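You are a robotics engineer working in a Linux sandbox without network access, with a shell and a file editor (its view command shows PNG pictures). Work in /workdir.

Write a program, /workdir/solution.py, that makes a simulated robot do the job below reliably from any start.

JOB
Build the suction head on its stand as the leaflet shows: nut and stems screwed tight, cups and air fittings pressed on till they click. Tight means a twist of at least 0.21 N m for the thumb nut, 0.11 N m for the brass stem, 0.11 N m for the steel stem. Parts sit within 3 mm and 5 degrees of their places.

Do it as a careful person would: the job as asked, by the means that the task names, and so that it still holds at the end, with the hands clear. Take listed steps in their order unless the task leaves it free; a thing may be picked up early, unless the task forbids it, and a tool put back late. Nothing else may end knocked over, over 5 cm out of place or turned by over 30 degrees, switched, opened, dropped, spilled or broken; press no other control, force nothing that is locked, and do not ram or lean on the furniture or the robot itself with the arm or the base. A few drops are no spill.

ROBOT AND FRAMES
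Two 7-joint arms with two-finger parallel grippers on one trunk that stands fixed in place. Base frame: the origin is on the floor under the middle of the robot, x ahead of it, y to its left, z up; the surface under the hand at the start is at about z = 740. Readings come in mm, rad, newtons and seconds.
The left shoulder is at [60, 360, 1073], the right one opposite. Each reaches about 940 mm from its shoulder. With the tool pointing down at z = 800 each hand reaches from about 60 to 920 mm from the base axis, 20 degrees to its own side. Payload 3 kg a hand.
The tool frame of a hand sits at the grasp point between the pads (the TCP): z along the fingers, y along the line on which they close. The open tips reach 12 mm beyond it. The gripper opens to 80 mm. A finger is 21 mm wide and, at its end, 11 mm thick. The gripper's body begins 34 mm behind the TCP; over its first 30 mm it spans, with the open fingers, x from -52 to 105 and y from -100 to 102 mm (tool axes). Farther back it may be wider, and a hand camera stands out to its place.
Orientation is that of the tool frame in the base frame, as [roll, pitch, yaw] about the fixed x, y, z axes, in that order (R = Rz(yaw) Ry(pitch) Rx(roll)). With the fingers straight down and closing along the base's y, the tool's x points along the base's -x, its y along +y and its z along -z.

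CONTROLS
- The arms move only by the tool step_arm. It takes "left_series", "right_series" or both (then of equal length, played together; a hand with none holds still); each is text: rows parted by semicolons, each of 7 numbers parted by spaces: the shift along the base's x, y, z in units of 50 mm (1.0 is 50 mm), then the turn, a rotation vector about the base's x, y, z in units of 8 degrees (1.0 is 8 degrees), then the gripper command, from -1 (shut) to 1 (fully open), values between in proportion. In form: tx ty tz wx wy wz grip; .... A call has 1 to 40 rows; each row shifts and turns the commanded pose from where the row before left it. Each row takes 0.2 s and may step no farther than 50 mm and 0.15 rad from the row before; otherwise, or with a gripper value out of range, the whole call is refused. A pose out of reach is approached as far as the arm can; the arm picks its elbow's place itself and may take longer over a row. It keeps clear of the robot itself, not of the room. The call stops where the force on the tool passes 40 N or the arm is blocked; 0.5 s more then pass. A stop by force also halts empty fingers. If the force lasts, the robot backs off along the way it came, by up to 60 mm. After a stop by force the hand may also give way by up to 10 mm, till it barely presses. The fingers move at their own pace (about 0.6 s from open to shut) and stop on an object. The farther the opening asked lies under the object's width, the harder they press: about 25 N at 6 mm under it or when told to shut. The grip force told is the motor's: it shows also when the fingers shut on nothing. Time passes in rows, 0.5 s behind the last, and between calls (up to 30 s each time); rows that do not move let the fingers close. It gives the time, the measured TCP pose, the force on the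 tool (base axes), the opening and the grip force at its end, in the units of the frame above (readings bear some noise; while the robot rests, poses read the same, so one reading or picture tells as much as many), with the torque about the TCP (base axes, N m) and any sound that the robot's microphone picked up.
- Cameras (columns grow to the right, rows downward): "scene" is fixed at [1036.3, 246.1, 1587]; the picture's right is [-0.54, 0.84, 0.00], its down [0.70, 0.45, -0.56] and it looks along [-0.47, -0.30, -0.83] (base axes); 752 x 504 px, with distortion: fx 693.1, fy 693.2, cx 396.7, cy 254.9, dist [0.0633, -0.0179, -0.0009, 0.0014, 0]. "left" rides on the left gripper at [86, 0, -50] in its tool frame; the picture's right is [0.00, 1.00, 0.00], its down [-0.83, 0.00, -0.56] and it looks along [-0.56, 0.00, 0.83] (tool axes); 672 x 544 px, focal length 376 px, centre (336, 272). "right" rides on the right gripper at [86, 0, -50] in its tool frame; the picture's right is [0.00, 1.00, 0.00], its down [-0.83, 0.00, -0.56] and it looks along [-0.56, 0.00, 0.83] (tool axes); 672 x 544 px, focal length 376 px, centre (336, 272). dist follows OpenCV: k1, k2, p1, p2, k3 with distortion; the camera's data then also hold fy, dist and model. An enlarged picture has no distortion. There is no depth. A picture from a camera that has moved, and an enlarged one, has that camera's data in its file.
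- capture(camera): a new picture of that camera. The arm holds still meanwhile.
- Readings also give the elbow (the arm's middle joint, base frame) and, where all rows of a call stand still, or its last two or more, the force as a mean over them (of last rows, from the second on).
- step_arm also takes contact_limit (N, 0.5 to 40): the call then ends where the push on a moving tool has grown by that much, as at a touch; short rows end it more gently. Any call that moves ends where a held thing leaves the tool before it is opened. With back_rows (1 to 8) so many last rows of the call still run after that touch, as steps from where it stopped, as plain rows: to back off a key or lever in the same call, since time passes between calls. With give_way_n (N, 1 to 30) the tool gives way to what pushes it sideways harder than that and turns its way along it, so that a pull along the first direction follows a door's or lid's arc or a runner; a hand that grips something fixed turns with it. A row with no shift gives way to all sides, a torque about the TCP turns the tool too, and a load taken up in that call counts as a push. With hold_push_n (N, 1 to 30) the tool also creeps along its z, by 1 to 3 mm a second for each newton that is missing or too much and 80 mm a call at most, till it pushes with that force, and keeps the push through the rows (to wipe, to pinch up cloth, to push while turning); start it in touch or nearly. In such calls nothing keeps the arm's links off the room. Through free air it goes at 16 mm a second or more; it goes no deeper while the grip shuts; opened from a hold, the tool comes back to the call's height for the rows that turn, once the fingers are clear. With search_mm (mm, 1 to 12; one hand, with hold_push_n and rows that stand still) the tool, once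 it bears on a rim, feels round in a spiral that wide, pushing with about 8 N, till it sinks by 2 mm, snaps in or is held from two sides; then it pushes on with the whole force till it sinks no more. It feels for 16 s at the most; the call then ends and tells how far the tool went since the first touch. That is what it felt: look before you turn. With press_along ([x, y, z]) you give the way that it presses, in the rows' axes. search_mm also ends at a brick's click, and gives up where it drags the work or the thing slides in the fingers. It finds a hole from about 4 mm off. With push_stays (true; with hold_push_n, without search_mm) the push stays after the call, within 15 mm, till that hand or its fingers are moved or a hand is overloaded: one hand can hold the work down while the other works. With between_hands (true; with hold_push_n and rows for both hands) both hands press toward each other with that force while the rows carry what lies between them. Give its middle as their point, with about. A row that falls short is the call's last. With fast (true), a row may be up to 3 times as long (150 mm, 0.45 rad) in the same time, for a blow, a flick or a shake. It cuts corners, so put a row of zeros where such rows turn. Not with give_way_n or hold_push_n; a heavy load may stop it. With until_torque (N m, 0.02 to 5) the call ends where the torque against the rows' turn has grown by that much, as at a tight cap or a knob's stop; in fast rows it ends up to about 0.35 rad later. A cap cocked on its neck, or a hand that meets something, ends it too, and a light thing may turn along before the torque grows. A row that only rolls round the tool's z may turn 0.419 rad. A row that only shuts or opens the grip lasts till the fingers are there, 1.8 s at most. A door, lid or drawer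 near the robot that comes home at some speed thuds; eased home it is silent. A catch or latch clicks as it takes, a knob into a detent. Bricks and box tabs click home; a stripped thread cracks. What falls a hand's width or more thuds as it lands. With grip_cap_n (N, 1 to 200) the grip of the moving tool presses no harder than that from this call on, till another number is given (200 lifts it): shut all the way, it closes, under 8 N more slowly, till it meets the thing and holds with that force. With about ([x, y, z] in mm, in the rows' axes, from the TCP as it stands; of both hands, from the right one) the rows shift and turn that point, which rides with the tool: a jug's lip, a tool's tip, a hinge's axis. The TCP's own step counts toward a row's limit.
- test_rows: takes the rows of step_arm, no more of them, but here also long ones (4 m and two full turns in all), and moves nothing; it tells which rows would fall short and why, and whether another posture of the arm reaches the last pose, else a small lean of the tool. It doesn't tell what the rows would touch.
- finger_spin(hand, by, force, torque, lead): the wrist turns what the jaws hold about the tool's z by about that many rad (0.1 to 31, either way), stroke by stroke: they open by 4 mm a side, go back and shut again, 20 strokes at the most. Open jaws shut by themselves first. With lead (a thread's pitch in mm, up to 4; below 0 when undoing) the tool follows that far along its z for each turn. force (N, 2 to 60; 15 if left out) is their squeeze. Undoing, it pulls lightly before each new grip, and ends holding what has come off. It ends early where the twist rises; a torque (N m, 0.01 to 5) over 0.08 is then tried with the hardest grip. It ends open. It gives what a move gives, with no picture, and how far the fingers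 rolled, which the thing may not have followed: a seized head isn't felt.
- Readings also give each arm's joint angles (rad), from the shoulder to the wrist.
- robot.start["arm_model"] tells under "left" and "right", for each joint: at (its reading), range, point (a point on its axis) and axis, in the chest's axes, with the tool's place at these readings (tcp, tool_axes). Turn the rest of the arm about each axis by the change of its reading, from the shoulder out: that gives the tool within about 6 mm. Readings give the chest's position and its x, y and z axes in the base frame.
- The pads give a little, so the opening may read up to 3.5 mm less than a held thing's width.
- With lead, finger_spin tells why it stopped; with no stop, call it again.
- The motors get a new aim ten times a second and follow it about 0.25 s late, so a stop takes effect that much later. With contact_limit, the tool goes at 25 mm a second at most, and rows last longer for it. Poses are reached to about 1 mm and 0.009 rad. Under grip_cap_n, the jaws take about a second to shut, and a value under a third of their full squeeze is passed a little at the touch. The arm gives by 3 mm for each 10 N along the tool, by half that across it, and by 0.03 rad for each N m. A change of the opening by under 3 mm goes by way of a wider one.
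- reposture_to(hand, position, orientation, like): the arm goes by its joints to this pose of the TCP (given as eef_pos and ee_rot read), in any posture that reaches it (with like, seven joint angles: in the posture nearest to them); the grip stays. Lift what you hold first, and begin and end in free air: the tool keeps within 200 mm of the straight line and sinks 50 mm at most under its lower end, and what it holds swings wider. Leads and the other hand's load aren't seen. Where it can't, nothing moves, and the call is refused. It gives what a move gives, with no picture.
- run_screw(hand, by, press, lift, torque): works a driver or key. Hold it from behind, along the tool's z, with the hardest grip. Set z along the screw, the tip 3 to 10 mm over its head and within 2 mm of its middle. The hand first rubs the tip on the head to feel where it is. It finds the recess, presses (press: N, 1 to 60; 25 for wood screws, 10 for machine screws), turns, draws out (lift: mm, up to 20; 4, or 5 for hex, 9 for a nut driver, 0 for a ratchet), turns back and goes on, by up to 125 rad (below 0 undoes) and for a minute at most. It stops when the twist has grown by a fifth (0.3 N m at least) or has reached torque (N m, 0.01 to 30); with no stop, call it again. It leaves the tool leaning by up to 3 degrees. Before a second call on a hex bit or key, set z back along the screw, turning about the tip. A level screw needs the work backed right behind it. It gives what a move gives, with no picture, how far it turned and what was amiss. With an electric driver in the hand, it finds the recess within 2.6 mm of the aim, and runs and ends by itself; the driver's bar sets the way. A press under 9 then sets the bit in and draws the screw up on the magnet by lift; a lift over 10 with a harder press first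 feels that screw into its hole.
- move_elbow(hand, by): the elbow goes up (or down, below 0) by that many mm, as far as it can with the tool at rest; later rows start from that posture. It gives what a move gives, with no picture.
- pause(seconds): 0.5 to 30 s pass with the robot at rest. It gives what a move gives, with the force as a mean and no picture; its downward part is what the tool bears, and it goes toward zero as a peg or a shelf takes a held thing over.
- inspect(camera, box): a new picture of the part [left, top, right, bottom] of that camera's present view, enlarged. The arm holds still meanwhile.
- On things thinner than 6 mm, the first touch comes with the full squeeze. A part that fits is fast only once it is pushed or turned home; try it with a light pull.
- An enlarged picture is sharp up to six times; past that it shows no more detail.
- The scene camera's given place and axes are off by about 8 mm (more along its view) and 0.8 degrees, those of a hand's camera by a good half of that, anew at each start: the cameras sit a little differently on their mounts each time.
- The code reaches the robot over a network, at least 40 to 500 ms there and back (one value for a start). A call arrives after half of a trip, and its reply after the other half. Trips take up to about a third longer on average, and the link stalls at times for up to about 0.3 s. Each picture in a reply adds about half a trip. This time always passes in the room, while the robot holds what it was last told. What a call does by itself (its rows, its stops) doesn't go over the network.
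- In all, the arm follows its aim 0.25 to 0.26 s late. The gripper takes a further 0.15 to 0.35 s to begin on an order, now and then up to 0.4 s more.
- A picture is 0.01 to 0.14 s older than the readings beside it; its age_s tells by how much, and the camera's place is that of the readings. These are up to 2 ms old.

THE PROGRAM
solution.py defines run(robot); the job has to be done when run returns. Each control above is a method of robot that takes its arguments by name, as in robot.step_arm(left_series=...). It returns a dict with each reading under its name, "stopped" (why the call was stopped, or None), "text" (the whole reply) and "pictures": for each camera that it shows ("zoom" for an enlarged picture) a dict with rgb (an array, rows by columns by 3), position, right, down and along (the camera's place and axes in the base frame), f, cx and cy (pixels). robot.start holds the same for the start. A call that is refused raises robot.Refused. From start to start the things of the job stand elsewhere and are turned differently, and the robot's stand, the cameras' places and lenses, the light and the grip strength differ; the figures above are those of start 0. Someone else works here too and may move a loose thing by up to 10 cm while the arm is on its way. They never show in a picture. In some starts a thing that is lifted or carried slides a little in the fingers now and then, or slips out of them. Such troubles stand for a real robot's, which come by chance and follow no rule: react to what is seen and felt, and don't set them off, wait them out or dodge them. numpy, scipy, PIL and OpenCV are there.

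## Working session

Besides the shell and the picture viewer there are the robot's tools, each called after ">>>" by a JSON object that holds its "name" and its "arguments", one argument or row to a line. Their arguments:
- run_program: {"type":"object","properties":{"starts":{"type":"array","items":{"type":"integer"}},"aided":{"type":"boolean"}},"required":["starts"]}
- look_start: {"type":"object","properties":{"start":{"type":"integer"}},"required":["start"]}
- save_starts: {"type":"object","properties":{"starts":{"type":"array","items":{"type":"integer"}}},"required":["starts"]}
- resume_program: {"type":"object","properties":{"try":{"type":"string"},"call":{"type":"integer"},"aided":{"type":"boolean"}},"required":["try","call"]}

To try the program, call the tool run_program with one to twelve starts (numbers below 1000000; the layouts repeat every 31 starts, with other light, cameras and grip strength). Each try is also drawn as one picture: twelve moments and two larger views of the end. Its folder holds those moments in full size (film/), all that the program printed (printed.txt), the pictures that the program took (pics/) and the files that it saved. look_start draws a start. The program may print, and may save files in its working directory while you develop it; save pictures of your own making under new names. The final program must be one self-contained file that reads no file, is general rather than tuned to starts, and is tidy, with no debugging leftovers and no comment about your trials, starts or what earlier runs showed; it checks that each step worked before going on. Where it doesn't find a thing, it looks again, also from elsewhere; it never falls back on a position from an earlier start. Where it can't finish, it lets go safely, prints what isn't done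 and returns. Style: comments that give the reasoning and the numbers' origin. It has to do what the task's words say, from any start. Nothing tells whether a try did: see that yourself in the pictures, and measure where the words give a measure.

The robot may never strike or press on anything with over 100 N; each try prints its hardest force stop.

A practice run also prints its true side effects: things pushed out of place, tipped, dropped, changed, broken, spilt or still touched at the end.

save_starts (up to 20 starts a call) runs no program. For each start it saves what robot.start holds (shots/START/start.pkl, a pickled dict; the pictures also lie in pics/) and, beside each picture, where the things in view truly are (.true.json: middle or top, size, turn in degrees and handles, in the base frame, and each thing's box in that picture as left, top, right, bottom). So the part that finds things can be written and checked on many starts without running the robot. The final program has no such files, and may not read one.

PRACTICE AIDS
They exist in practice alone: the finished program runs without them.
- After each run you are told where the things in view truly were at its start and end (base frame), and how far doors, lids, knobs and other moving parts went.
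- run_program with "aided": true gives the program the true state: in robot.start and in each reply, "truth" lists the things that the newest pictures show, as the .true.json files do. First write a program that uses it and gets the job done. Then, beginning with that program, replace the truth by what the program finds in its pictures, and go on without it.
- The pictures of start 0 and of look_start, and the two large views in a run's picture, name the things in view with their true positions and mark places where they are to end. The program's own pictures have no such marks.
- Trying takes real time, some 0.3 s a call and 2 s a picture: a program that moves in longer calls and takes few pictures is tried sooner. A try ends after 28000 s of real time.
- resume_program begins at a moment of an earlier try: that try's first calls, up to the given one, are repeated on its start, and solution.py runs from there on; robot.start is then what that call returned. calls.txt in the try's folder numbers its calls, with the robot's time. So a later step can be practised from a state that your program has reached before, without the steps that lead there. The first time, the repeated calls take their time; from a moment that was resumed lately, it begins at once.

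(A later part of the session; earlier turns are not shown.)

```bash
cd /workdir; cat src/70_hands.py
```

```text
# ---------------------------------------------------------------------------
# Taking, carrying and fitting the parts.
# ---------------------------------------------------------------------------

DOWN = [0, 0, -1]


class Hands:
    """The single moves of the job, each checked by sight and by feel."""

    def __init__(self, bench):
        self.bench = bench

    # Seeing.

    def sight(self, arm, part):
        """Finds a part again, close to where it is thought to be, from where the hand is. Tells how far off that was."""
        views, others = [arm.view(part.middle, 2.2 * part.shape.radius + 20)], self.bench.near(part)
        if part.shape is ARM:
            views.append(arm.view(part.pose.p, 90))
        turning = 0.1 * bool(part.period or part.pose.tilt > 0.01)
        thing = Thing(part.shape, best_match(part.shape, [part.pose], square(6, 1.5), views, 2, others, True)[1])
        share = fit(thing, views, [3, 3, 0, 0, 0, turning], others=others)
        score = likeness(thing, NO_SHIFT, views, 1, others, True)[0]
        note("sight", part.name, thing.pose.p - part.pose.p, wrap(thing.pose.yaw - part.pose.yaw), share, score)
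        # A sheen can take the colour from a part; then its edges have to fit all the better.
        if score < (0.3 if share > 0.8 else 0.6) * part.sure or share < 0.5:
            part.miss()
            raise Setback(f"the {part.name} isn't where it should be")
        off, part.pose = length(thing.middle - part.middle), thing.pose
        return off

    def check_hold(self, arm):
        """Measures how far the part has slid down between the fingers. One picture tells no depth,
        so the part is kept on the plumb line on which it was taken."""
        part = arm.load
        if part.shape is ARM:
            return self.check_long_hold(arm)
        if unit((arm.pose @ LENS).p - part.middle)[2] > 0.95:
            return None  # from straight above, a slide doesn't show
        view = arm.view(part.middle - 8 * UP, min(110, 2.2 * part.shape.radius + 35))
        pose, slides, found = view.tool @ arm.hold, np.arange(-1.5, 48, 1.5), []
        scores = likeness(Thing(part.shape, pose), -slides[:, None] * UP, [view], 2, past_fingers=True)
        for slide in {0.0, slides[scores.argmax()]}:
            thing = Thing(part.shape, pose.raised(-slide))
            share = fit(thing, [view], [0.03, 0.03, 1.5, 0, 0, 0.03 * bool(part.period)])
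            score = likeness(thing, NO_SHIFT, [view], 1, past_fingers=True)[0]
            note("hold", part.name, slide, thing.pose.p - pose.p, wrap(thing.pose.yaw - pose.yaw), share, score, arm.width)
            found.append((share * score * (0.8 if slide else 1), share, thing.pose))
        _, share, pose = max(found, key=lambda match: match[0])
        # A part that has slid has mostly tipped as well, and then its edges fit less well.
        if share > 0.45 or length(pose.p - part.pose.p) > 4:
            arm.hold = view.tool.inverse() @ pose
        if share < 0.3 or length(arm.hold.p - arm.taken.p) > 4:
            raise Setback(f"the {part.name} has slid in the fingers")

    def check_long_hold(self, arm):
        """The tool arm is large enough for one picture to tell its whole pose. As it tapers, the pads
        meet it at two points only: it may pivot about them, or be squeezed out toward its hub."""
        view, best = arm.view(), (0.0, None)
        pose = view.tool @ arm.hold
        for slide, pivot in itertools.product((0, -5), (0, 0.08, -0.08, 0.16, -0.16)):
            thing = Thing(ARM, pose.turned(pose.R[:, 1] * pivot, view.tool.p + 8 * view.tool.axis).shifted(pose.R[:, 0] * slide))
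            share = fit(thing, [view], [4, 1, 3, 0.01, 0.08, 0.02], (4, 3, 2, 1.2, 0.8, 0.5, 0.4), axes=pose.R)
            best = max(best, (share, thing.pose), key=lambda match: match[0])
            if share > 0.8:
                break
        note("hold arm", pose.into(best[1].p), turn_of(pose.R.T @ best[1].R) * 1000, best[0], slide, pivot, arm.width)
        if best[0] > 0.55:
            arm.hold = view.tool.inverse() @ best[1]
            arm.load.pose = arm.pose @ arm.hold
        slid = arm.hold.into([0, 0, 8]) - arm.taken.into([0, 0, 8])
        if best[0] < 0.55 or abs(slid[0]) > 9 or slid[2] > 5.5 or angle_between(arm.hold.axis, arm.taken.axis) > 0.2:
            raise Setback("the tool arm has slid in the fingers")

    def measure_stud(self, arm, hover):
        """The tool arm in the hand hides the stud, so the hand steps to either side. Measured with
        the same camera as the tool arm, the stud shares its errors. Gives how far it is off."""
        bench, flange, views = self.bench, self.bench.parts[0], []
        for side in (-1, 1):
            if bench.go_if_free(arm, hover.shifted(hover.R[:, 1] * 48 * side)):
                views.append(arm.view(flange.pose.out(UP * 40), 80))
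                views[-1].screens.append(Thing(ARM, arm.load.pose))
        thing = Thing(FLANGE, flange.pose)
        share = fit(thing, views, [2, 2, 2 * (len(views) > 1), 0, 0, 0.015], (3, 2, 1.2, 0.8, 0.5, 0.4), bench.near(flange))
        note("stud", flange.pose.into(thing.pose.p), wrap(thing.pose.yaw - flange.pose.yaw), share)
        return (thing.pose.p - flange.pose.p) * (share > 0.45)

    def measure_head(self, arm, spot):
        """Finds the flange on the stand; or the tool arm once it is on, and with it how far the head has swung.
        Gives how far it stands off the stand's middle."""
        bench, swings = self.bench, self.bench.parts[2].done
        guide = bench.parts[2 * swings]
        views, others = [arm.view(spot, 85), arm.view()], bench.near(guide) + [arm.load] * bool(arm.load)
        poses = [bench.seat(guide).turned(UP * (swing - bench.swing)) for swing in np.arange(-5 * swings, 5 * swings + 1) / 100]
        # Where little of it shows, its colour may mislead; so its edges are also sought from where it was before.
        guesses = best_match(guide.shape, poses, square(1.5, 1.5), views, 1.5, others, True)[1], bench.seat(guide)
        share, thing = max(((fit(thing, views, [1, 1, 0, 0, 0, 0.015 * swings], others=others), thing)
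                            for thing in (Thing(guide.shape, guess) for guess in guesses)), key=lambda match: match[0])
        off = thing.pose.p - bench.seat(guide).p
        note("head", off, bench.swing, wrap(thing.pose.yaw - bench.stand.pose.yaw), share)
        if share < 0.45 or length(off) > 2.5:
            return np.zeros(3)
        bench.swung(wrap(thing.pose.yaw - bench.stand.pose.yaw))
        return off

    # Going in among things, and out again.

    def approach(self, arm, tool, way, height):
        """From free air along a stance's way, to so high over the tool's pose. False if the hand met something."""
        arm.hover, above = tool.p + way, tool.raised(way[2])
        return arm.follow(line(arm.pose, above, 8) + line(above, tool.raised(height), 10), contact_limit=6)

    def withdraw(self, arm):
        """Back the way it came: up, and then out."""
        if arm.hover is not None:
            above = arm.pose.raised(max(0.0, arm.hover[2] - arm.pose.p[2]))
            if not arm.follow(line(arm.pose, above, 12) + line(above, Pose(arm.hover, above.R), 12), contact_limit=15):
                raise Setback(f"the {arm.name} hand is caught")
            arm.hover = None

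    def grasp(self, part, plan):
        """False if the part turns out to stand a little elsewhere, so that the plan has to be made anew."""
        arm, bench, (_, spin, opening, way) = plan.arm, self.bench, plan.take
        tool = plan.grip.tool(part.skewed(plan.skew), spin)
        bench.send(arm, tool, way, opening)
        # Should the part not show from here, the next plan comes from another side.
        bench.blocked.append(tool)
        off = self.sight(arm, part)
        bench.blocked.pop()
        if off > 2.5:
            return False
        pose = part.skewed(plan.skew)
        tool = plan.grip.tool(pose, spin)
        if self.approach(arm, tool, way, 5):
            # On a thin part every millimetre of pad counts, so the fingertips feel for what it lies on.
            arm.lower(tool, -1.2 * plan.grip.thin, 2, contact_limit=3)
        if arm.pose.p[2] > tool.p[2] + 2.5:
            bench.blocked.append(tool)
            part.forget()
            raise Setback(f"the hand met something beside the {part.name}")
        # A part that doesn't stand may be caught on a slope, and the full squeeze would then shoot it away.
        for squeeze, most in ((5, 12), (200, 2.5))[part.pose.tilt < 0.01:]:
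            arm.grip(0, squeeze)
            if arm.stopped:
                # A fingertip has caught on what the part lies on, and that has halted the fingers.
                arm.move(arm.pose.raised(1))
                arm.grip(0, squeeze)
            note("width", arm.width, plan.grip.width, arm.pose.p - tool.p, squeeze)
            # The pads give by up to 3.5 mm (task sheet).
            if not -4 < arm.width - plan.grip.width < most:
                part.forget()
                arm.grip(opening)
                raise Setback(f"the fingers didn't close on the {part.name} as they should")
        # Closing, the pads bring it to their middle and square to them.
        hold, pads = arm.pose.inverse() @ pose, plan.grip.tool(Pose(), spin)
        centre = hold.out(pads.p)
        hold = hold.turned(turn_of(swing(hold.R @ pads.R[:, 1], [0, 1, 0])), centre).shifted(-centre * [0, 1, 0])
        arm.load, arm.hold, arm.taken, arm.plan, arm.origin = part, hold, hold, plan, pose
        arm.handled, part.examined = part, False
        return True

    def take(self, part, plan):
        if not self.grasp(part, plan):
            return False
        part.clicked = part.doubted = part.stuck = False
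        self.withdraw(plan.arm)
        self.check_hold(plan.arm)
        return True

    def leaving(self, plan, goal):
        """The tool's pose that puts the part, as it is held now, at the goal."""
        return plan.turned(goal) @ plan.arm.hold.inverse()

    def let_go(self, arm, opening):
        arm.load = None
        arm.grip(opening)

    def put_down(self, part, plan):
        """Down till it touches the mat: that holds also if it hangs lower than was thought."""
        arm, tool = plan.arm, self.leaving(plan, plan.goal)
        self.bench.go_over(arm, tool, plan.leave.way)
        if self.approach(arm, tool, plan.leave.way, 5):
            arm.move(tool.raised(-4), 1.5, contact_limit=3)
        note("put down", part.name, arm.pose.p - tool.p, arm.force, bool(arm.stopped))
        self.let_go(arm, plan.leave.opening)
        part.pose = plan.turned(plan.goal).shifted((arm.pose.p - tool.p) * [1, 1, 0])
        self.withdraw(arm)
        if plan.goal.tilt > 0.01 or part.period and arm.origin.tilt > 0.01:
            # On its side it settles and may roll, and where one that lay has its holes isn't sure: it is looked for anew.
            part.forget()
        else:
            self.sight(arm, part)

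    def shove(self, part, arm, tool, push, goal):
        self.bench.send(arm, tool, UP * HOVER, 0.0)
        if self.approach(arm, tool, UP * HOVER, 0):
            arm.move(tool.shifted(push), 4, contact_limit=8)
            note("shoved", arm.pose.p - tool.p, push, arm.force, arm.stopped)
            arm.move(arm.pose.shifted(-4 * unit(push)))
            arm.hover, part.pose = arm.pose.p + UP * HOVER, goal
        self.bench.blocked.append(tool)
        part.forget()
        self.withdraw(arm)

    # Fitting a part.

    def line_up(self, part, plan):
        """Brings the part over its seat, measures both once more, and gives the seat as this camera sees it."""
        arm, bench, off = plan.arm, self.bench, np.zeros(3)
        bench.go_over(arm, self.leaving(plan, bench.seat(part)), plan.leave.way)
        if part.shape is ARM:
            off = self.measure_stud(arm, arm.pose)
            bench.go_over(arm, self.leaving(plan, bench.seat(part)), plan.leave.way)
        elif part.shape is not FLANGE:
            off = self.measure_head(arm, bench.seat(part).p + UP * part.entry)
        self.check_hold(arm)
        return bench.seat(part).shifted(off)

    def find_stud(self, part, plan, seat):
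        """The least push on its hub makes the tool arm pivot in the fingers, so the stud can't be felt for.
        The hub is dipped onto it by 4.5 mm, and a picture tells whether it has stayed behind."""
        arm = plan.arm
        for _ in range(3):
            hub = arm.hold.p
            arm.lower(self.leaving(plan, seat), part.entry - 4.5, 2, contact_limit=5)
            note("dip", seat.into(part.pose.p), arm.scatter, bool(arm.stopped))
            self.check_hold(arm)
            if length(arm.hold.p - hub) < 1.2:
                return
            arm.move(self.leaving(plan, seat).raised(part.entry + 4), 4, contact_limit=6)
        raise Setback("the tool arm misses the stud")

    def enter(self, arm, part, tool):
        """Lowers the part till it bears. Where that is on a rim or a pin, it is felt round for the way in."""
        def left():
            return 0.0 if part.clicked else arm.pose.p[2] - tool.p[2]

        arm.lower(tool, -2, 3, contact_limit=5)
        note("lower", part.name, arm.pose.p - tool.p, arm.force, bool(arm.stopped))
        for width in (3, 4, 6):
            # A stem that stands on the rim of its hole is only 2 mm short, and would fall once it is let go.
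            if left() < part.driven + (0.9 if part.twist and width == 3 else 1.8) or left() > part.entry + 3.5:
                break
            if part.period and left() < part.entry - 4 or part.period and width > 3:
                # Its holes have to meet two pins: under a light push it is turned to and fro.
                hub = part.pose.p
                arm.follow([arm.pose.turned(UP * 0.07 * np.sin(a), hub) for a in np.arange(1, 17) * np.pi / 8],
                           hold_push_n=4, press_along=DOWN, give_way_n=4)
                note("wiggle", arm.pose.p - tool.p, arm.force, arm.stopped)
            if left() > part.driven + 1.8 or part.twist:
                arm.rest(5, hold_push_n=8, search_mm=width, press_along=DOWN)
                note("search", arm.pose.p - tool.p, arm.force, arm.stopped)
        if left() > part.driven + 1.8:
            raise Setback(f"the {part.name} doesn't go in")

    def screw(self, arm, part, tool):
        """Spins it down, a minute at a time. The light grip for that may slip on a part that is home,
        so each time it is then tried with the hardest grip, for half as much twist again as is asked."""
        arm.load, wide = None, arm.width + 14
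        for _ in range(6):
            # M8 has a pitch of 1.25 mm.
            arm.call("finger_spin", hand=arm.name, by=31, force=20, torque=1.5 * part.twist, lead=1.25)
            arm.order = arm.width
            note("spin", arm.pose.p - tool.p, arm.width, arm.text[arm.text.find("fingers rolled"):].replace("\n", " "))
            arm.grip(wide)
            arm.unroll()
            # The strokes let the hand wander. It is put back, and never lower than where the part ends.
            start = Pose([*tool.p[:2], np.clip(arm.pose.p[2] - 1, tool.p[2], tool.p[2] + part.driven)], arm.pose.R)
            arm.move(start)
            arm.grip(0)
            if arm.width < 3:
                break
            arm.follow([arm.pose.turned(-UP * 0.04 * row) for row in range(1, 21)], until_torque=1.5 * part.twist)
            note("twist", arm.angles, arm.force, arm.width, wrap(arm.pose.yaw - start.yaw), arm.stopped)
            tight = "torque" in (arm.stopped or "")
            arm.grip(wide)
            if tight:
                return
        part.forget()
        arm.grip(wide)
        raise Setback(f"the {part.name} doesn't get tight")

    def press(self, arm, part):
        """Harder and harder till it clicks. One that has clicked before and only looked high may stay silent."""
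        for push in (12, 20, 30):
            if not part.clicked:
                arm.rest(5, hold_push_n=push, press_along=DOWN)
                note("press", push, part.pose.p - self.bench.seat(part).p, arm.force, arm.width, arm.stopped, part.clicked)
        part.clicked |= part.doubted
        if not part.clicked:
            raise Setback(f"the {part.name} doesn't click")

    def has_caught(self, arm):
        """Whether the load has caught at its seat, by a pull too light to lift the head (4.4 N with the nut on)."""
        part = arm.load
        off = part.pose.p - self.bench.seat(part).p
        if not (part.twist or part.clicks) or length(off[:2]) > 8 or off[2] > part.entry + 12 or part.clicked:
            return part.clicked
        arm.rest(5, hold_push_n=1, press_along=DOWN)
        if arm.move(arm.pose.raised(10), 1, contact_limit=4):
            return False
        arm.rest(5, hold_push_n=2, press_along=DOWN)
        return True

    def fasten(self, part, plan, tool):
        arm, bench = plan.arm, self.bench
        self.enter(arm, part, tool)
        if part.twist:
            self.screw(arm, part, tool)
        elif part.clicks:
            self.press(arm, part)
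        if not part.twist:
            self.let_go(arm, plan.leave.opening)
        part.pose, part.done, arm.failures = bench.seat(part), True, 0
        self.withdraw(arm)
        if part.clicks and not part.clicked:
            part.forget()
            raise Setback(f"the {part.name} has come loose again")
        if not part.clicks:
            self.measure_head(arm, part.pose.p + UP * part.entry)
            self.sight(arm, part)
            part.pose = bench.seat(part)

    def mount(self, part, plan):
        checkpoint(self, "holding " + part.name)
        arm, seat = plan.arm, self.line_up(part, plan)
        tool = self.leaving(plan, seat)
        if not self.approach(arm, tool, plan.leave.way, part.entry + 4) and length((arm.pose.p - tool.p)[:2]) > 4:
            self.bench.blocked.append(tool)
            raise Setback(f"the hand met something beside the {part.name}'s seat")
        if part.shape is ARM:
            self.find_stud(part, plan, seat)
        self.fasten(part, plan, self.leaving(plan, seat))

    def centre(self, plan, beyond):
        """Shuts the fingers round the outer cup where that should be, which swings the head there.
        As the pads and the arm give a little, they may aim beyond, by a share of what is amiss."""
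        arm, cup, (_, spin, opening, way) = plan.arm, self.bench.parts[8], plan.take
        self.bench.send(arm, plan.grip.tool(cup.pose, spin), way, opening)
        self.measure_head(arm, cup.pose.p - 50 * UP)
        if abs(self.bench.swing) < 0.007:
            return True
        tool = plan.grip.tool(self.bench.stand.pose @ upright([0, 0, 0], -beyond * self.bench.swing) @ cup.seat, spin)
        if self.approach(arm, tool, way, 4) and arm.lower(tool, 0, 2, contact_limit=6):
            arm.grip(0)
            note("centred", arm.pose.p - tool.p, arm.force, arm.width)
            arm.grip(opening)
        self.withdraw(arm)
        return False
```

```bash
cd /workdir; cat src/80_job.py src/37_finder.py
```

```text
# ---------------------------------------------------------------------------
# The job: what to do next, and what to do when a step has failed.
# ---------------------------------------------------------------------------

class Job:
    SETBACKS = 12  # for each part
    STEPS = 40

    def __init__(self, robot):
        self.bench = Bench(robot)
        self.hands = Hands(self.bench)

    def in_the_way(self, part):
        """A loose part that has to go first: it lies on this one or at its seat, or could not be reached afterward."""
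        bench = self.bench
        seated = Thing(part.shape, bench.seat(part))
        zone = footprint([seated], 6)
        for other in bench.loose():
            if other is part:
                continue
            on_it = other.gap(part.cloud) < 2.5 and other.middle[2] > part.cloud[:, 2].min() + 4
            if on_it or zone[Chart.cells(other.cloud)].any():
                return other
            now, then = (Planner(bench, other, bench.fixed() + more) for more in ([], [seated]))
            if not (other.stuck or then.can_hold(moving_grips(other), other.pose, 1.5)) \
                    and now.can_hold(moving_grips(other), other.pose, 1.5):
                return other
        return None

    def hindrances(self, part, grips, goals):
        """The loose parts for which alone there is no plan, the nearest to the hand first."""
        plan = Planner(self.bench, part, self.bench.fixed()).plan(grips, goals) if self.bench.loose() != [part] else None
        if plan is None:
            return []
        hands = [(plan.grip.tool(pose, stance.spin).shifted(shift), stance.opening)
                 for pose, stance in ((part.skewed(plan.skew), plan.take), (plan.goal, plan.leave))
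                 for shift in [0 * UP] + shifts_along(stance.way)]
        gaps = []
        for other in self.bench.loose():
            space = Space(self.bench, plan.arm, [other])
            gap = min(Hand(opening).gap(tool, other.cloud, 5) for tool, opening in hands)
            if other is not part and (gap < 2 or not space.reaches(hands[0][0])):
                gaps.append((gap, other))
        return [other for _, other in sorted(gaps, key=lambda pair: pair[0])]

    def next_places(self, part, waiting):
        """Where a part may go next, as lists of goals, the best list first. A part is stood up where it can,
        and if its turn has come, then at a place from which it can be mounted. Else it is laid on its side."""
        bench, places = self.bench, functools.partial(self.bench.places, part, waiting=waiting)
        planner, seat, due = Planner(bench, part), [(0.0, bench.seat(part))], part is bench.next_part()
        if part.pose.tilt < 2.2 or not len(part.topples):
            if due:
                yield planner.leading_on(places(), mounting_grips(part), seat)
            yield places()
        if part.pose.tilt > 0.5 and part.leeway > 0.25:
            yield from (places(share * part.leeway) for share in (0.5, 1))
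        if part.pose.tilt > 0.5 and len(part.topples):
            onward = (mounting_grips(part), seat) if due and part.shape is FITTING else (moving_grips(part), places())
            yield planner.leading_on(places(part.topples[0]), *onward)
            # The hand can turn it by little more than a right angle; let go a bit short, it drops on its side.
            for short in (0.0, 0.3, 0.55):
                yield places(part.topples[0] + short) if part.pose.tilt > 2.2 or not short else []

    def set_aside(self, part, waiting=()):
        """Puts a part on a free place in easy reach."""
        bench = self.bench
        if part.pose.tilt > 0.01 and not part.examined:
            return bench.examine(part)
        planner = Planner(bench, part)
        for goals in self.next_places(part, waiting):
            plan = planner.plan(moving_grips(part), goals)
            note("aside", part.name, len(goals), plan and (plan.arm.name, round(plan.cost, 2), plan.grip.local.axis, plan.grip.local.p, plan.goal.p, round(plan.goal.tilt, 2), plan.skew, plan.take[2:]))
            if plan:
                return self.hands.take(part, plan) and self.hands.put_down(part, plan)
            for other in self.hindrances(part, moving_grips(part), goals):
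                # One that waits for this part may itself be what hinders it; then it makes room first, if it can.
                if other not in waiting or waiting.count(other) < 2 and Planner(bench, other).can_hold(moving_grips(other), other.pose):
                    return self.set_aside(other, (*waiting, part))
        shove = None if bench.at_seat(part) else planner.shove()
        note("shove", part.name, shove and (shove[0].name, shove[1].p, shove[1].axis, shove[2]))
        if shove:
            return self.hands.shove(part, *shove)
        others = [other for other in bench.near(part) if other in bench.loose() and other not in waiting]
        if others:
            return self.set_aside(min(others, key=lambda other: other.gap(part.cloud)), (*waiting, part))
        part.forget()
        part.stuck = True
        bench.blocked.clear()
        raise Setback(f"there is no way to grip the {part.name}")

    def advance(self, part):
        """One step toward having the part in its place."""
        bench = self.bench
        for other in bench.parts:
            if other is not part and other.pose is None and other.last_place is not None:
                # A part that has just been lost may lie in the way, or on the place thought to be free.
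                bench.look_round(other.last_place)
                other.last_place = None
        if part.pose is None:
            cover = [other for other in bench.loose() if other.pose.tilt > 0.01]
            return self.set_aside(cover[0]) if cover and part.last_place is None else bench.seek(part)
        if (part.twist or part.clicks) and bench.at_seat(part):
            return self.finish(part)
        other = self.in_the_way(part)
        # A lying part is stood up first, but for a fitting: so near the mat, the tipped hand has hardly room for that.
        if other or part.pose.tilt > 0.01 and not (part.shape is FITTING and part.pose.lying and part.examined):
            return self.set_aside(other, (part,)) if other else self.set_aside(part)
        goals = [(0.0, bench.seat(part))]
        plan = Planner(bench, part).plan(mounting_grips(part), goals)
        note("plan", part.name, plan and (plan.arm.name, round(plan.cost, 2), plan.grip.local.axis, plan.grip.along, plan.grip.local.p, plan.take[2:], plan.leave[2:]))
        if plan is None:
            others = self.hindrances(part, mounting_grips(part), goals)
            self.set_aside(others[0], (part,)) if others else self.set_aside(part)
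        elif self.hands.take(part, plan):
            self.hands.mount(part, plan)

    def finish(self, part):
        """A part that is on its thread or in its hole already may be fast there; pulling it would lift the whole head."""
        seat = self.bench.seat(part)
        part.clicked &= part.pose.p[2] < seat.p[2] + 2.5
        if part.clicked:
            part.pose, part.done = seat, True
            return
        plan = Planner(self.bench, part).plan_from(seat, mounting_grips(part), [(0.0, seat)])
        if plan is None:
            raise Setback(f"there is no way to grip the {part.name} at its seat")
        if self.hands.grasp(part, plan):
            self.hands.fasten(part, plan, plan.arm.pose.raised(seat.p[2] - part.pose.p[2]))

    def recover(self):
        """Gets the hand out and empty: a part that it still holds is set down on a free place, or else where it was."""
        bench, arm = self.bench, self.bench.working
        if arm.load and arm.hover is not None and self.hands.has_caught(arm):
            part = arm.load
            self.hands.let_go(arm, arm.plan.leave.opening)
            part.pose = bench.seat(part)
            part.forget()
        self.hands.withdraw(arm)
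        if arm.load:
            part, plan = arm.load, arm.plan
            leave = Planner(bench, part).leave(arm, plan.grip, plan.take.spin, bench.places(part, round(plan.goal.tilt, 2)))
            self.hands.put_down(part, Plan(arm, plan.grip, plan.take, *(leave or (plan.take, arm.origin))))

    def persist(self, step, done, aim):
        """Repeats a step till it is done, recovering from each setback."""
        setbacks, troubled = 0, False
        for _ in range(self.STEPS):
            try:
                if troubled:
                    self.recover()
                troubled = False
                if done():
                    return
                checkpoint(self, "step " + aim)
                step()
            except Setback as setback:
                note("SETBACK", setback)
                setbacks, troubled = setbacks + setback.weight, True
                if setbacks >= self.SETBACKS:
                    raise
        raise Setback(f"there are too many steps to {aim}")

    def centre(self):
        """The play of the pins lets the head's tip swing by about as much as is allowed, so it is left in the middle."""
        bench, cup = self.bench, self.bench.parts[8]
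        planner, across = Planner(bench, cup), (0.0, np.pi)
        for grip, arm in itertools.product(mounting_grips(cup), sorted(bench.arms, key=bench.toll)):
            stance = planner.best_stance(arm, grip, cup.pose, across)
            if stance and any(self.hands.centre(Plan(arm, grip, stance, stance, cup.pose), beyond) for beyond in (0, 0.6, 0.6, 0)):
                return
            if stance:
                break
        print(f"The head stays {np.degrees(bench.swing):.1f} degrees off the stand's line.")

    def inspect(self):
        """A last look from three sides at the cups and fittings. Any that doesn't sit right counts as not done."""
        bench = self.bench
        views = bench.views_of(bench.stand.pose.out([105, 0, 100]), 250, 200)
        for pair in (bench.parts[7:9], bench.parts[9:]) if views else ():
            poses = [bench.find_at_seat(part, views) for part in pair]
            for part, pose, twin in zip(pair, poses, poses[::-1]):
                if pose is None or length(pose.p - part.pose.p) > 3:
                    part.forget()
                elif twin and pose.p[2] > twin.p[2] + 1 and not part.doubted:
                    # Short of its click a part stands 1.5 mm higher; the pictures tell that to about 0.3 mm.
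                    part.done, part.clicked, part.doubted = False, False, True

    def build(self):
        bench, asides = self.bench, itertools.cycle((0, 100, -40))
        self.persist(lambda: bench.first_look(next(asides)), lambda: bench.arms[0].camera.known, "find the stand")
        self.assemble()

    def mount_all(self):
        for part in self.bench.parts:
            self.persist(lambda: self.advance(part), lambda: part.done, f"mount the {part.name}")

    def assemble(self):
        for _ in range(3):
            self.mount_all()
            checkpoint(self, "end")
            try:
                self.centre()
            except Setback:
                self.recover()
            self.inspect()
            if self.bench.next_part() is None:
                return

    def stand_back(self):
        """Whatever has happened, the hands end empty and clear."""
        for step in (self.recover, self.recover, *(functools.partial(self.bench.go_home, arm) for arm in self.bench.arms)):
            try:
                step()
            except Setback as setback:
                print(f"While standing back: {setback}.")


def run(robot):
    job = Job(robot)
    try:
        job.build()
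    except Setback as setback:
        print(f"Giving up: {setback}.")
    if job.bench.stand:
        job.stand_back()
    undone = [part.name for part in job.bench.parts if not part.done]
    print("Not done: " + ", ".join(undone) if undone else "The suction head is built.")
def heights_of(things, table):
    """Chart of the height above the table of what a part could lie on; pins and the like are left out."""
    chart = np.zeros(Chart.GRID.shape[:2], np.float32)
    for thing in things:
        cloud, cells = thing.cloud, Chart.cells(thing.cloud)
        np.maximum.at(chart, cells, cloud[:, 2] - table)
    return ndimage.grey_opening(ndimage.grey_closing(chart, 5), 5)


def footprint(things, margin=0):
    """Chart of what the things cover, seen from above, with a margin round them."""
    chart = np.zeros(Chart.GRID.shape[:2], np.uint8)
    for thing in things:
        hull = cv2.convexHull(np.column_stack(Chart.cells(thing.cloud)[::-1]).astype(np.int32))
        cv2.fillConvexPoly(chart, hull, 1)
        cv2.polylines(chart, [hull], True, 1, 1 + round(2 * margin / Chart.CELL))
    return chart > 0


class Finder:
    """Looks for parts in a set of views, within a region of the chart, among the things known already."""

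    def __init__(self, views, known, table, region):
        self.views, self.table = views, table
        self.known = [thing for thing in known if thing.shape is not LEAFLET]
        self.floor = heights_of(self.known, table)
        self.bare = ndimage.maximum_filter(self.floor, 3) < 2
        # Nothing reaches down into the stand's plate or the tray.
        self.ground = ndimage.minimum_filter(heights_of([thing for thing in known if thing.shape in (STAND, TRAY)], table), 5)
        self.ground = self.ground.clip(0, 9.6)
        self.region = region
        self.clear = ndimage.binary_erosion(region, iterations=8) & (ndimage.maximum_filter(self.floor, 7) < 2)

    def chart(self, colour, height):
        """A colour's evidence at a height above the mat, or above the plate, arm or tray (10 to 16 mm up)."""
        low, high = (Chart.colour(self.views, colour, self.table + height + more) for more in (0, 12))
        return np.where(self.floor < 5, low, high) * self.region * (self.floor < 19)

    def spots(self, part, lying):
        """Likely places: patches of its colour on the bare mat and on the fixtures, and whatever isn't mat."""
        colour, height, size = part.cue
        patch = self.chart(colour, 8 if lying else height)
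        # Other things on the bench have such colours too, but mostly in larger patches.
        patch -= 0.7 * ndimage.grey_opening(patch, round(1.8 * size / Chart.CELL))
        odd = 1 - Chart.layers(self.views, "mat", self.table + 8).max(0).filled(1)
        spots = []
        for chart, most in ((patch * self.bare, 6), (odd * self.clear, 4), (patch * ~self.bare, 4)):
            spots += [spot for spot in Chart.peaks(chart, size, 0.03, most) if all(length(spot - s) > 8 for s in spots)]
        return [spot + UP * self.table for spot in spots]

    def fixtures(self, height=2):
        """Spots all over what stands so high or higher, where a part may not stand out by its colour."""
        near = (ndimage.maximum_filter(self.floor, 9) > height) & self.region
        return Chart.GRID[::12, ::12][near[::12, ::12]] + UP * self.table

    def arm_poses(self, spot):
        """The tool arm is long: first its pale patch is matched on the chart."""
        chart = self.chart("pale", 10) * self.bare
        outline = ARM.solids[0].lines[0][::4] - ARM.middle
        points = np.concatenate([outline * [0.95, 0.75, 0], outline * [1.06, 1.35, 0]])
        signs, middles, best = np.repeat([1, -0.7], len(outline)), spot + square(80, 5), (-np.inf, None)
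        for yaw in np.radians(np.arange(0, 360, 5)):
            near = middles[np.abs((middles - spot) @ level(yaw + np.pi / 2)) < 12]
            scores = chart[Chart.cells(near[:, None] + points @ turn(UP * yaw).T)] @ signs
            if scores.max() > best[0]:
                best = (scores.max(), upright(near[scores.argmax()], yaw))
        return [best[1] @ upright([0, 0, 0], more) @ Pose(-ARM.middle * [1, 1, 0]) for more in (-0.04, 0, 0.04)]

    def match(self, part, poses, spot, reach, highest=19):
        """The best of the poses round a spot, on any of the surfaces there up to the highest."""
        under = np.unique(np.round(self.floor[Chart.cells(spot + square(reach, 6))] / 8) * 8)
        shifts = np.concatenate([square(reach, 3) + UP * z for z in {0, 8 * (highest > 19), *under[under < highest]}])
        score, pose = best_match(part.shape, poses, shifts, self.views, 3.5)
        if score < 0.2:
            return 0.0, None
        cloud = pose.out(part.shape.cloud)
        near = [other for other in self.known if other.gap(cloud) < 25]
        best = self.refined(part, pose, 0.15 * (pose.tilt > 0.1), near)
        if pose.tilt < 0.1 and part.last_place is not None and any(other.gap(cloud) < 6 for other in near):
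            # One that fell may have come to rest with its rim on an edge. That has to fit clearly better.
            score, leaning = self.refined(part, pose, 0.2, near, (6, 4, 3, 2, 1.2, 0.8))
            if score > 1.1 * best[0] and leaning.tilt > 0.04:
                return score, leaning
        return best

    def refined(self, part, pose, leaning, near, reaches=(3, 2, 1.2)):
        thing = Thing(part.shape, pose)
        fit(thing, self.views, [3, 3, 2 + 10 * leaning, leaning, leaning, 0.2], reaches, near)
        if not self.possible(thing, near):
            return 0.0, None
        # What looked like the part there before and then wasn't has to look more like it each time.
        doubt = 0.8 ** sum(length(place - thing.middle) < 12 and abs(tilt - thing.pose.tilt) < 0.1 for place, tilt in part.misses)
        return doubt * float(likeness(thing, NO_SHIFT, self.views, 2, near)[0]), thing.pose

    def possible(self, thing, near):
        """It neither floats (a washer's height is allowed for, as that may be unseen yet) nor is sunk in anything."""
        cloud = thing.cloud
        heights = cloud[:, 2] - self.table - self.ground[Chart.cells(cloud)]
        gaps = np.min([heights] + [other.distance(cloud) for other in near], axis=0)
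        twin = any(isinstance(other, Part) and length(other.middle - thing.middle) < 9 for other in near)
        return -4.2 < gaps.min() < 10 and np.mean(gaps < -3) < 0.05 and not twin and self.region[Chart.cells(thing.middle)]

    def trials(self, part):
        """From the usual to the rare: the likeness that makes a trial needless, poses, a spot and how far round it."""
        for spot in self.spots(part, False):
            yield part.sure, self.arm_poses(spot) if part.shape is ARM else part.poses(spot, [0]), spot, 12
        lying = self.spots(part, True) if len(part.topples) else []
        for spot in lying:
            yield part.sure, part.poses(spot, part.topples), spot, 18
        for spot in self.fixtures() if part.shape is not ARM else []:
            yield 0.85 * part.sure, part.poses(spot, [0]), spot, 12
        # Propped on an edge, a part may have any tilt.
        for spot in lying:
            yield 0.85 * part.sure, part.poses(spot, np.radians([35, 110, 145])), spot, 12
        # One that fell may also lie on top of the head, or beneath its arm.
        for spot in self.fixtures(19) if part.last_place is not None and part.shape is not ARM else []:
            yield 0.85 * part.sure, part.poses(spot, [0, *part.topples]), spot, 12, 85

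    def search(self, part):
        """The likeliest pose, as (likeness, pose)."""
        best = (0.0, None)
        for enough, *trial in self.trials(part):
            if best[0] > enough:
                break
            best = max(best, self.match(part, *trial), key=lambda match: match[0])
        return best
```

```bash
cd /workdir; ls; ls -d tries/042* 2>/dev/null | head -20; ls runs 2>/dev/null | tail -15; cat dev/chk.sh dev/lg.sh dev/r.sh dev/off.py dev/lay.py; cat dev/f13.py | head -40
```

```text
build.sh
dev
mont.py
pics
runs
shots
solution.py
src
start0
v
039_start150
040_start136
041_start80
042_start124
042_start130
042_start132
042_start138
042_start141
042_start142
042_start147
042_start148
042_start152
042_start153
042_start167
042_start173
#!/bin/bash
# chk.sh batch: sounds and setbacks of each try
for r in /workdir/runs/$1_start*; do echo "== $(basename $r): $(grep -c . $r/calls.txt) calls; $(grep -o 'heard:.*' $r/texts.txt | sed 's/heard: //' | cut -c1-28 | tr '\n' '|')"; grep "SETBACK\|CRASH" $r/log.txt | sed -E 's/ t=[0-9]+ cpu=[0-9]+//; s/SETBACK //' | cut -c1-70 | head -${2:-8} | tr '\n' ';'; echo; done
#!/bin/bash
# lg.sh run [pattern]
grep '^\[' /workdir/runs/$1/log.txt | grep -v CHECKP | grep -E "${2:-.}" | sed -E 's/ cpu=[0-9]+//; s/ +/ /g' | sed -E "s/\(([-0-9.]+)\)/\1/g" | cut -c1-${W:-170}
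#!/bin/bash
# r.sh script [args]: runs a dev script with a time limit
cd /workdir; OMP_NUM_THREADS=1 OPENBLAS_NUM_THREADS=1 PYTHONPATH=$PYTHONPATH:dev timeout -s INT ${T:-90} python3 -u "$@" 2>&1 | grep -v "^    \|^  File.*\(lay\|plan2\)" | tail -${N:-40} | cut -c1-${W:-200}
from util import *
import os,sol
os.chdir('/tmp');exec(open('/workdir/dev/harness.py').read(),vars(sol));os.chdir('/workdir')
sol.note=lambda *w:print(*[f'{x:.3f}' if isinstance(x,(float,np.floating)) else x for x in w]);sol.checkpoint=lambda *a:None
np.set_printoptions(precision=2,suppress=True,linewidth=200)
class Rb:
    Refused=Exception
def offline(path):
    r=Rb();r.start=pickle.load(open(path,'rb'))['start'];os.chdir('/tmp');j=sol.restore(r,'/workdir/'+path,True);os.chdir('/workdir');return j
from pics import picture_of
def views(run,calls,cam,width=80):
    V=[]
    for c in calls:
        v=View(pic(picture_of(run,c)),cam);v.screens=fingers(v.tool,width);V.append(v)
    return V
# dry jobs from the saved truth
from plan2 import *
import json
from t6 import truth_of
def first_state(run): return sorted(glob.glob(f'runs/{run}/state_*.pkl'),key=lambda f:int(f.split('_')[-1][:-4]))[0]
def stand_of(s,start):
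    c=Camera();pic=start['pictures']['scene'];v=View(pic,c);c.cast=mat_colour(v.rgb)
    st=find_stand([v],740);p=st.pose
    C=[upright([x,y,740],np.pi) for x in(585,635,685,735) for y in(-50,0,50,100)]+[upright([625.4+35.35*(a+b),130.7+35.35*(b-a),740],-2.356) for a in(-2,-1,0,1,2) for b in(-1,0,1)]
    q=min(C,key=lambda q:length(q.p-p.p)+100*abs(wrap(q.yaw-p.yaw)));return q,length(q.p-p.p)
def job_true(s):
    ref=offline(first_state('024_start5')).bench
    r=Rb();r.start=pickle.load(open(f'shots/{s}/start.pkl','rb'));j=Job(r);b=j.bench
    q,off=stand_of(s,r.start);b.stand=Thing(STAND,q);b.tray=Thing(TRAY,q@TRAY_ON_BENCH);T=truth_of(s)
    cells=Chart.cells((ref.stand.pose@q.inverse()).out(Chart.GRID));b.mat=ref.mat[cells];b.bare=ref.bare[cells]
    L0=upright([788,-182,740],np.radians(-132)).inverse()@ref.leaflet.pose;t=T['leaflet'][0]
    b.leaflet=Thing(LEAFLET,upright([*t['centre'][:2],740],np.radians(t["yaw"]))@L0@Pose([0,-float(os.environ.get("M",0)),0]))
    b.arms[0].camera.known=True
    for k,p in enumerate(b.parts):
        L=T.get(p.name.replace('inner ','').replace('outer ',''),[])
        if len(L)<=(k==10): print('missing',p.name);p.pose=p.resting(q.out([300,60,0]),0);continue
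        t=L[k==10];tilt=np.radians(t['tilt']) if t['tilt']>5 else 0.
        p.pose=p.resting(np.r_[t['centre'][:2],max(740,t['foot_top_z'][0]) if not tilt or t['foot_top_z'][0]>742 else 740],np.radians(t['yaw']+(90 if tilt or k==1 else 0)),tilt)
    return j,off
if __name__=='__main__':
  for s in sys.argv[1:]:
    j,off=job_true(int(s));out=[]
    def note(*w):
        if w[0]=='aside': out.append(w[1]+('✗' if not w[3] else f'({w[3][0][0]}{w[3][1]:.0f}{" skew" if w[3][6] else ""})'))
        elif w[0]=='shove': out.append('SHOVE '+w[1]+('✗' if not w[2] else ''))
        elif w[0]=='SETBACK': out.append('SETBACK')
        elif w[0]=='plan' and w[2] and w[2][1]>3.5 and 'outer' not in w[1]: out.append(f'[{w[1]} {w[2][1]}]')
    sol.note=note
    import io,contextlib;f=io.StringIO()
    with contextlib.redirect_stdout(f): dry(j)
    import re;out=[re.sub(r"^(.*)$",r"\1",k)+("x%d"%n if n>1 else "") for k,n in ((k,len(list(g))) for k,g in itertools.groupby(out))]
    print(s,j.bench.stand.pose.p[:2].round(),round(off),', '.join(out),f.getvalue().split()[-1],'' if 'centre' in f.getvalue() else 'NOCENTRE',flush=True)
from plan2 import *
import re
def angs(run):
    out={}
    for blk in ('\n'+open(f'runs/{run}/texts.txt').read()).split('\n#')[1:]:
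        n=int(blk.split()[0]);side='right' if 'right' in blk.split('\n')[0] else 'left'
        m=re.search(side+r'_joint angles: (\[.*\])',blk);p=re.search(side+r'_eef_pos: (\[.*\])',blk);r=re.search(side+r'_ee_rot: (\[.*\])',blk)
        if m: out[n]=(side,np.array(eval(m.group(1))),Pose(eval(p.group(1)),Rotation.from_euler('xyz',eval(r.group(1))).as_matrix()))
    return out
if __name__=='__main__':
    j=offline('runs/042_start124/state_257.pkl');b=j.bench;a=b.arms[0];A=angs('042_start124')
    print(a.joints.low,a.joints.high)
    for n in range(256,270):
        if n in A: print(n,A[n][1],A[n][2].p,'upright',a.joints.solve(A[n][2]))
    q=A[264][1]
    for pose in line(A[264][2],A[265][2],36)[::1]:
        q=a.joints.solve(pose,q) if q is not None else None
    print('sim',q)
    # how extreme do joints get in other runs
    for run in sorted(glob.glob('runs/039*')+glob.glob('runs/042*')):
        Q=np.array([v[1] for v in angs(run[5:]).values()]);print(run[5:],'j1',np.abs(Q[:,0]).max(),'j3',np.abs(Q[:,2]).max(),'j5',np.abs(Q[:,4]).max(),'j6',Q[:,5].min())
```

```bash
cd /workdir; cat src/20_shapes.py; cat dev/plan2.py; cat dev/f14.py
```

```text
# ---------------------------------------------------------------------------
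# The things of the job, as measured on the things themselves. z = 0 is each one's foot.
# ---------------------------------------------------------------------------

def one_colour(colour, outline, **options):
    return Lathe([(r, h, colour) for r, h in outline], **options)


def both_faces(height, holes):
    return [(r, x, y, z) for r, x, y in holes for z in (0, height)]


def stem_shape(colour, thread, knurl, barb):
    """Thread, knurled body, spring, collar and the barb that takes a cup."""
    return Shape([Lathe([(0, 0, colour), (thread, 0, colour), (thread, 7.7, colour), (knurl, 7.7, colour),
                         (knurl, 30.2, colour), (5.0, 30.2, "any"), (5.0, 46.2, colour), (7.4, 46.2, colour),
                         (7.4, 52.7, colour), (barb, 52.7, colour), (barb, 58.0, colour),
                         (barb - 1.3, 60.3, colour), (0, 60.3)], smooth=(5, 6, 10))], spacing=3)


def cup_shape(colour, neck, fold, waist, lip, floor):
    """Neck, one fold of bellows, and the lip with its hollow."""
    return Shape([one_colour(colour, [(0, 0), (neck, 0), (neck, 11.3), (fold, 15.3), (waist, 19.5), (lip, 24.7),
                                      (lip, 25.6), (lip - 1, 25.6), (floor, 20.2), (0, 20.2)], smooth=(5, 7, 8))],
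                 [(2.0, 0, 0, 20.2), (neck - 4, 0, 0, 0)], spacing=3)


def arm_outline():
    """Round a hub of radius 27 and, 166 mm on, a tip of radius 14."""
    side = np.arccos((27 - 14) / 166)
    return ([(level(a) * 14)[:2] + (166, 0) for a in np.linspace(-side, side, 11)]
            + [(level(a) * 27)[:2] for a in np.linspace(side, 2 * np.pi - side, 19)])


PIN_RADIUS = 18.0  # the stand's pins, the flange's dowels and their holes all lie on this circle
SEAT_TOP = 30.0
STAND = Shape([
    box(-53.7, 198.9, -44.8, 44.8, 0, 9.6, "slate"),
    one_colour("orange", [(0, 9.6), (31.85, 9.6), (31.85, SEAT_TOP - 1.2), (30.4, SEAT_TOP), (0, SEAT_TOP)]),
    peg(2.95, SEAT_TOP, 38, (PIN_RADIUS, 0)), peg(2.95, SEAT_TOP, 38, (-PIN_RADIUS, 0)),
    box(134.8, 158.4, -11.9, 11.9, 9.6, 61.8, "pale")],
    [(1.95, x, y, 14.3) for x in (-42.3, 187.5) for y in (-33, 33)], spacing=7)
TRAY_TOP = 16.0
TRAY_ON_BENCH = Pose([219.6, 139.9, 0])  # the tray is bolted down beside the stand
WALL = 590.0  # the wall behind the bench, along the stand's y
TRAY = Shape([box(-87.2, 87.2, -55, 55, 0, TRAY_TOP, "grey"),
              peg(1.8, TRAY_TOP, 24, (-60, -30), 1), peg(1.8, TRAY_TOP, 24, (0, -30), 1),
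              peg(4.3, TRAY_TOP, 20, (-30, 0), 0.8), peg(4.3, TRAY_TOP, 20, (30, 0), 0.8)],
             [(7, -60, 30, TRAY_TOP), (5.2, 0, 30, TRAY_TOP), (5.2, 60, 30, TRAY_TOP), (5.2, 60, -30, TRAY_TOP)],
             spacing=7)
FLANGE = Shape([one_colour("blue", [(0, 0), (27.9, 0), (27.9, 17.8), (0, 17.8)]), peg(3.9, 17.8, 64, (0, 0)),
                peg(2.5, 17.8, 42, (0, PIN_RADIUS), 2), peg(2.5, 17.8, 42, (0, -PIN_RADIUS), 2)],
               [(3.3, x, 0, 0) for x in (-PIN_RADIUS, PIN_RADIUS)])
SPACER = Shape([one_colour("black", [(0, 0), (25.9, 0), (25.9, 13.8), (0, 13.8)])],
               both_faces(13.8, [(4.5, 0, 0), (3.0, 0, PIN_RADIUS), (3.0, 0, -PIN_RADIUS)]))
# The tool arm is 10 mm thick; the edges that show are those under its chamfers.
ARM = Shape([Slab(arm_outline(), 0, 9.5, "pale")],
            both_faces(9.5, [(4.5, 0, 0), (3.0, 0, PIN_RADIUS), (3.0, 0, -PIN_RADIUS),
                             (4.5, 52, 0), (6.3, 90, 0), (4.5, 128, 0), (4.5, 166, 0)]), spacing=5)
WASHER = Shape([one_colour("steel", [(0, 0), (15.9, 0), (15.9, 7.7), (0, 7.7)])],
               both_faces(7.7, [(4.6, 0, 0)]), spacing=3)
NUT = Shape([one_colour("red", [(0, 0), (10, 0), (10, 7), (14.6, 7), (14.6, 19), (0, 19)])],
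            both_faces(19, [(4.2, 0, 0)]), spacing=3)
BRASS_STEM = stem_shape("brass", 5.8, 10.8, 3.9)
STEEL_STEM = stem_shape("steel", 3.8, 8.8, 2.9)
BLACK_CUP = cup_shape("black", 8.0, 14.3, 9.3, 16.9, 4.0)
ORANGE_CUP = cup_shape("orange", 7.0, 10.0, 6.5, 11.9, 5.5)
FITTING = Shape([Lathe([(0, 0, "brass"), (3.9, 0, "brass"), (3.9, 8, "black"), (6.8, 8, "black"),
                        (6.8, 25, "black"), (4.4, 25, "any"), (4.4, 27.1, "blue"), (6.9, 27.1, "blue"),
                        (6.9, 29.1, "blue"), (0, 29.1)], smooth=(5, 6))], [(3.0, 0, 0, 29.1)], spacing=2.5)
# The leaflet's board leans back from its lower edge (the x axis) over a foot that lies on the mat.
LEAFLET = Shape([Moved(box(-210, 210, 0, 297, -3, 0, "pale"), Pose(R=turn([np.radians(63), 0, 0]))),
                 box(-210, 210, 6, 193, 0, 1, "any")], spacing=12)

# The hand in the tool frame, as seen and as felt with a pin: boxes (x0, x1, y0, y1, z0, z1) and a rim round each.
# A finger is drawn with its pad's face at y = 0. The body bulges in two balls; the last three are its plug and camera.
FINGER_BOXES = [(-10.5, 10.5, 0, 12.5, 4, 12, 0), (-10.5, 10.5, 0, 16.5, -5.5, 4, 0),
                (-10.5, 10.5, 5, 21, -23, -5.5, 0), (-10.5, 10.5, 11, 31, -34, -23, 0)]
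BODY_BOXES = [(-31.5, 31.5, -102, 102, -134, -34.3, 0), (-6, 6, 51, 51, -86, -86, 54), (0, 0, 0, 0, -215, -130, 48),
              (-52, -31, -16, 16, -80, -41.5, 0), (31, 80, -10, 10, -96, -66, 0), (76, 110, -13, 13, -81, -44, 0)]
FINGER = Shape([box(*corners[:6]) for corners in FINGER_BOXES], spacing=8)
LENS = Pose([86, 0, -50], [[0, -0.8266, -0.5628], [1, 0, 0], [0, -0.5628, 0.8266]])


def fingers(tool, width):
    return [Thing(FINGER, tool @ upright([0, side * width / 2, 0], np.pi * (side < 0))) for side in (1, -1)]


class Hand:
    """The hand's room at one opening. It is the same on both sides of its xz plane, so one side stands for both."""

    def __init__(self, width):
        boxes = np.array(BODY_BOXES + FINGER_BOXES, np.float32)
        spans, self.rims = boxes[:, :6].reshape(-1, 3, 2), boxes[:, 6]
        spans[len(BODY_BOXES):, 1] += width / 2
        self.centres, self.halves = spans.mean(2), (spans[..., 1] - spans[..., 0]) / 2

    def gap(self, tool, points, most):
        """From the nearest of the points, told up to the given distance."""
        local = tool.into(points).astype(np.float32)
        local[:, 1] = np.abs(local[:, 1])
        local = local[(local[:, 2] < 12 + most) & (local[:, 1] < 105 + most) & (np.abs(local[:, 0] - 29) < 82 + most)]
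        x, y, z = (np.abs(local[:, k] - self.centres[:, k, None]) - self.halves[:, k, None] for k in range(3))
        outside = np.sqrt(np.maximum(x, 0) ** 2 + np.maximum(y, 0) ** 2 + np.maximum(z, 0) ** 2)
        inside = np.minimum(np.maximum(np.maximum(x, y), z), 0)
        return float((outside + inside - self.rims[:, None]).min(initial=most))

    def lowest(self, tool, fingers_only=False):
        up = tool.R[2] * [1, -np.sign(tool.R[2, 1]), 1]
        heights = self.centres @ up - self.halves @ np.abs(up) - self.rims
        return tool.p[2] + float(heights[len(BODY_BOXES) * fingers_only:].min())


# dry run of the decisions on true layouts
from off import *
from t6 import truth_of,setup
def job_for(run):
    s=int(run.split('start')[1]);r=Rb();r.start=pickle.load(open(f'shots/{s%31}/start.pkl','rb'))
    j=Job(r);b=j.bench;V,known,b.table=setup(run);b.stand,b.tray,b.leaflet=known;b.mat=mat_outline(V,b.table);b.arms[0].camera.known=True
    f='dev/cache_parts_'+os.path.basename(run)+'.pkl'
    if os.path.exists(f):
        for p,q in zip(b.parts,pickle.load(open(f,'rb'))): p.pose=q
    n=sol.note;sol.note=lambda *w:0;b.survey(V,b.workplace());sol.note=n;pickle.dump([p.pose for p in b.parts],open(f,'wb'))
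    return j
def dry(j):
    b=j.bench;H=j.hands
    def take(part,plan): b.working=plan.arm;plan.arm.camera.known=True;return True
    def put(part,plan): part.pose=plan.turned(plan.goal)
    def mount(part,plan): part.pose=b.seat(part);part.done=True
    def ex(part): part.examined=True
    def seek(part): print('SEEK',part.name);part.pose=b.seat(part);part.done=True
    H.take,H.put_down,H.mount,H.withdraw,b.examine,b.seek,H.centre,j.inspect=take,put,mount,lambda *a:0,ex,seek,lambda p,_:print('centre',p.arm.name,p.grip.local.axis,p.take) or True,lambda:0
    b.look_round=lambda *a:0
    def shove(part,arm,tool,push,goal): part.pose=goal
    H.shove=shove
    t=time.time();j.assemble();print(f'{time.time()-t:.1f}s')
if __name__=='__main__':
  for run in sys.argv[1:]:
    print(run);dry(job_for(run))
from f13 import *
run='042_start130';A=angs(run)
j=offline(sorted(glob.glob(f'runs/{run}/state_*.pkl'))[0]);b=j.bench;print(b.leaflet.pose.p,np.degrees(b.leaflet.pose.yaw))
for n,(side,q,T) in A.items():
    a=b.arms[side=='right'];c,r,k=a.joints.body(q);g=(b.leaflet.distance(c[:k])-r[:k]);h=Hand(40).gap(T,b.leaflet.cloud,40)
    if min(g.min(),h)<18: print(n,side,round(g.min()),g.argmin(),round(h),T.p,T.axis,q)
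```

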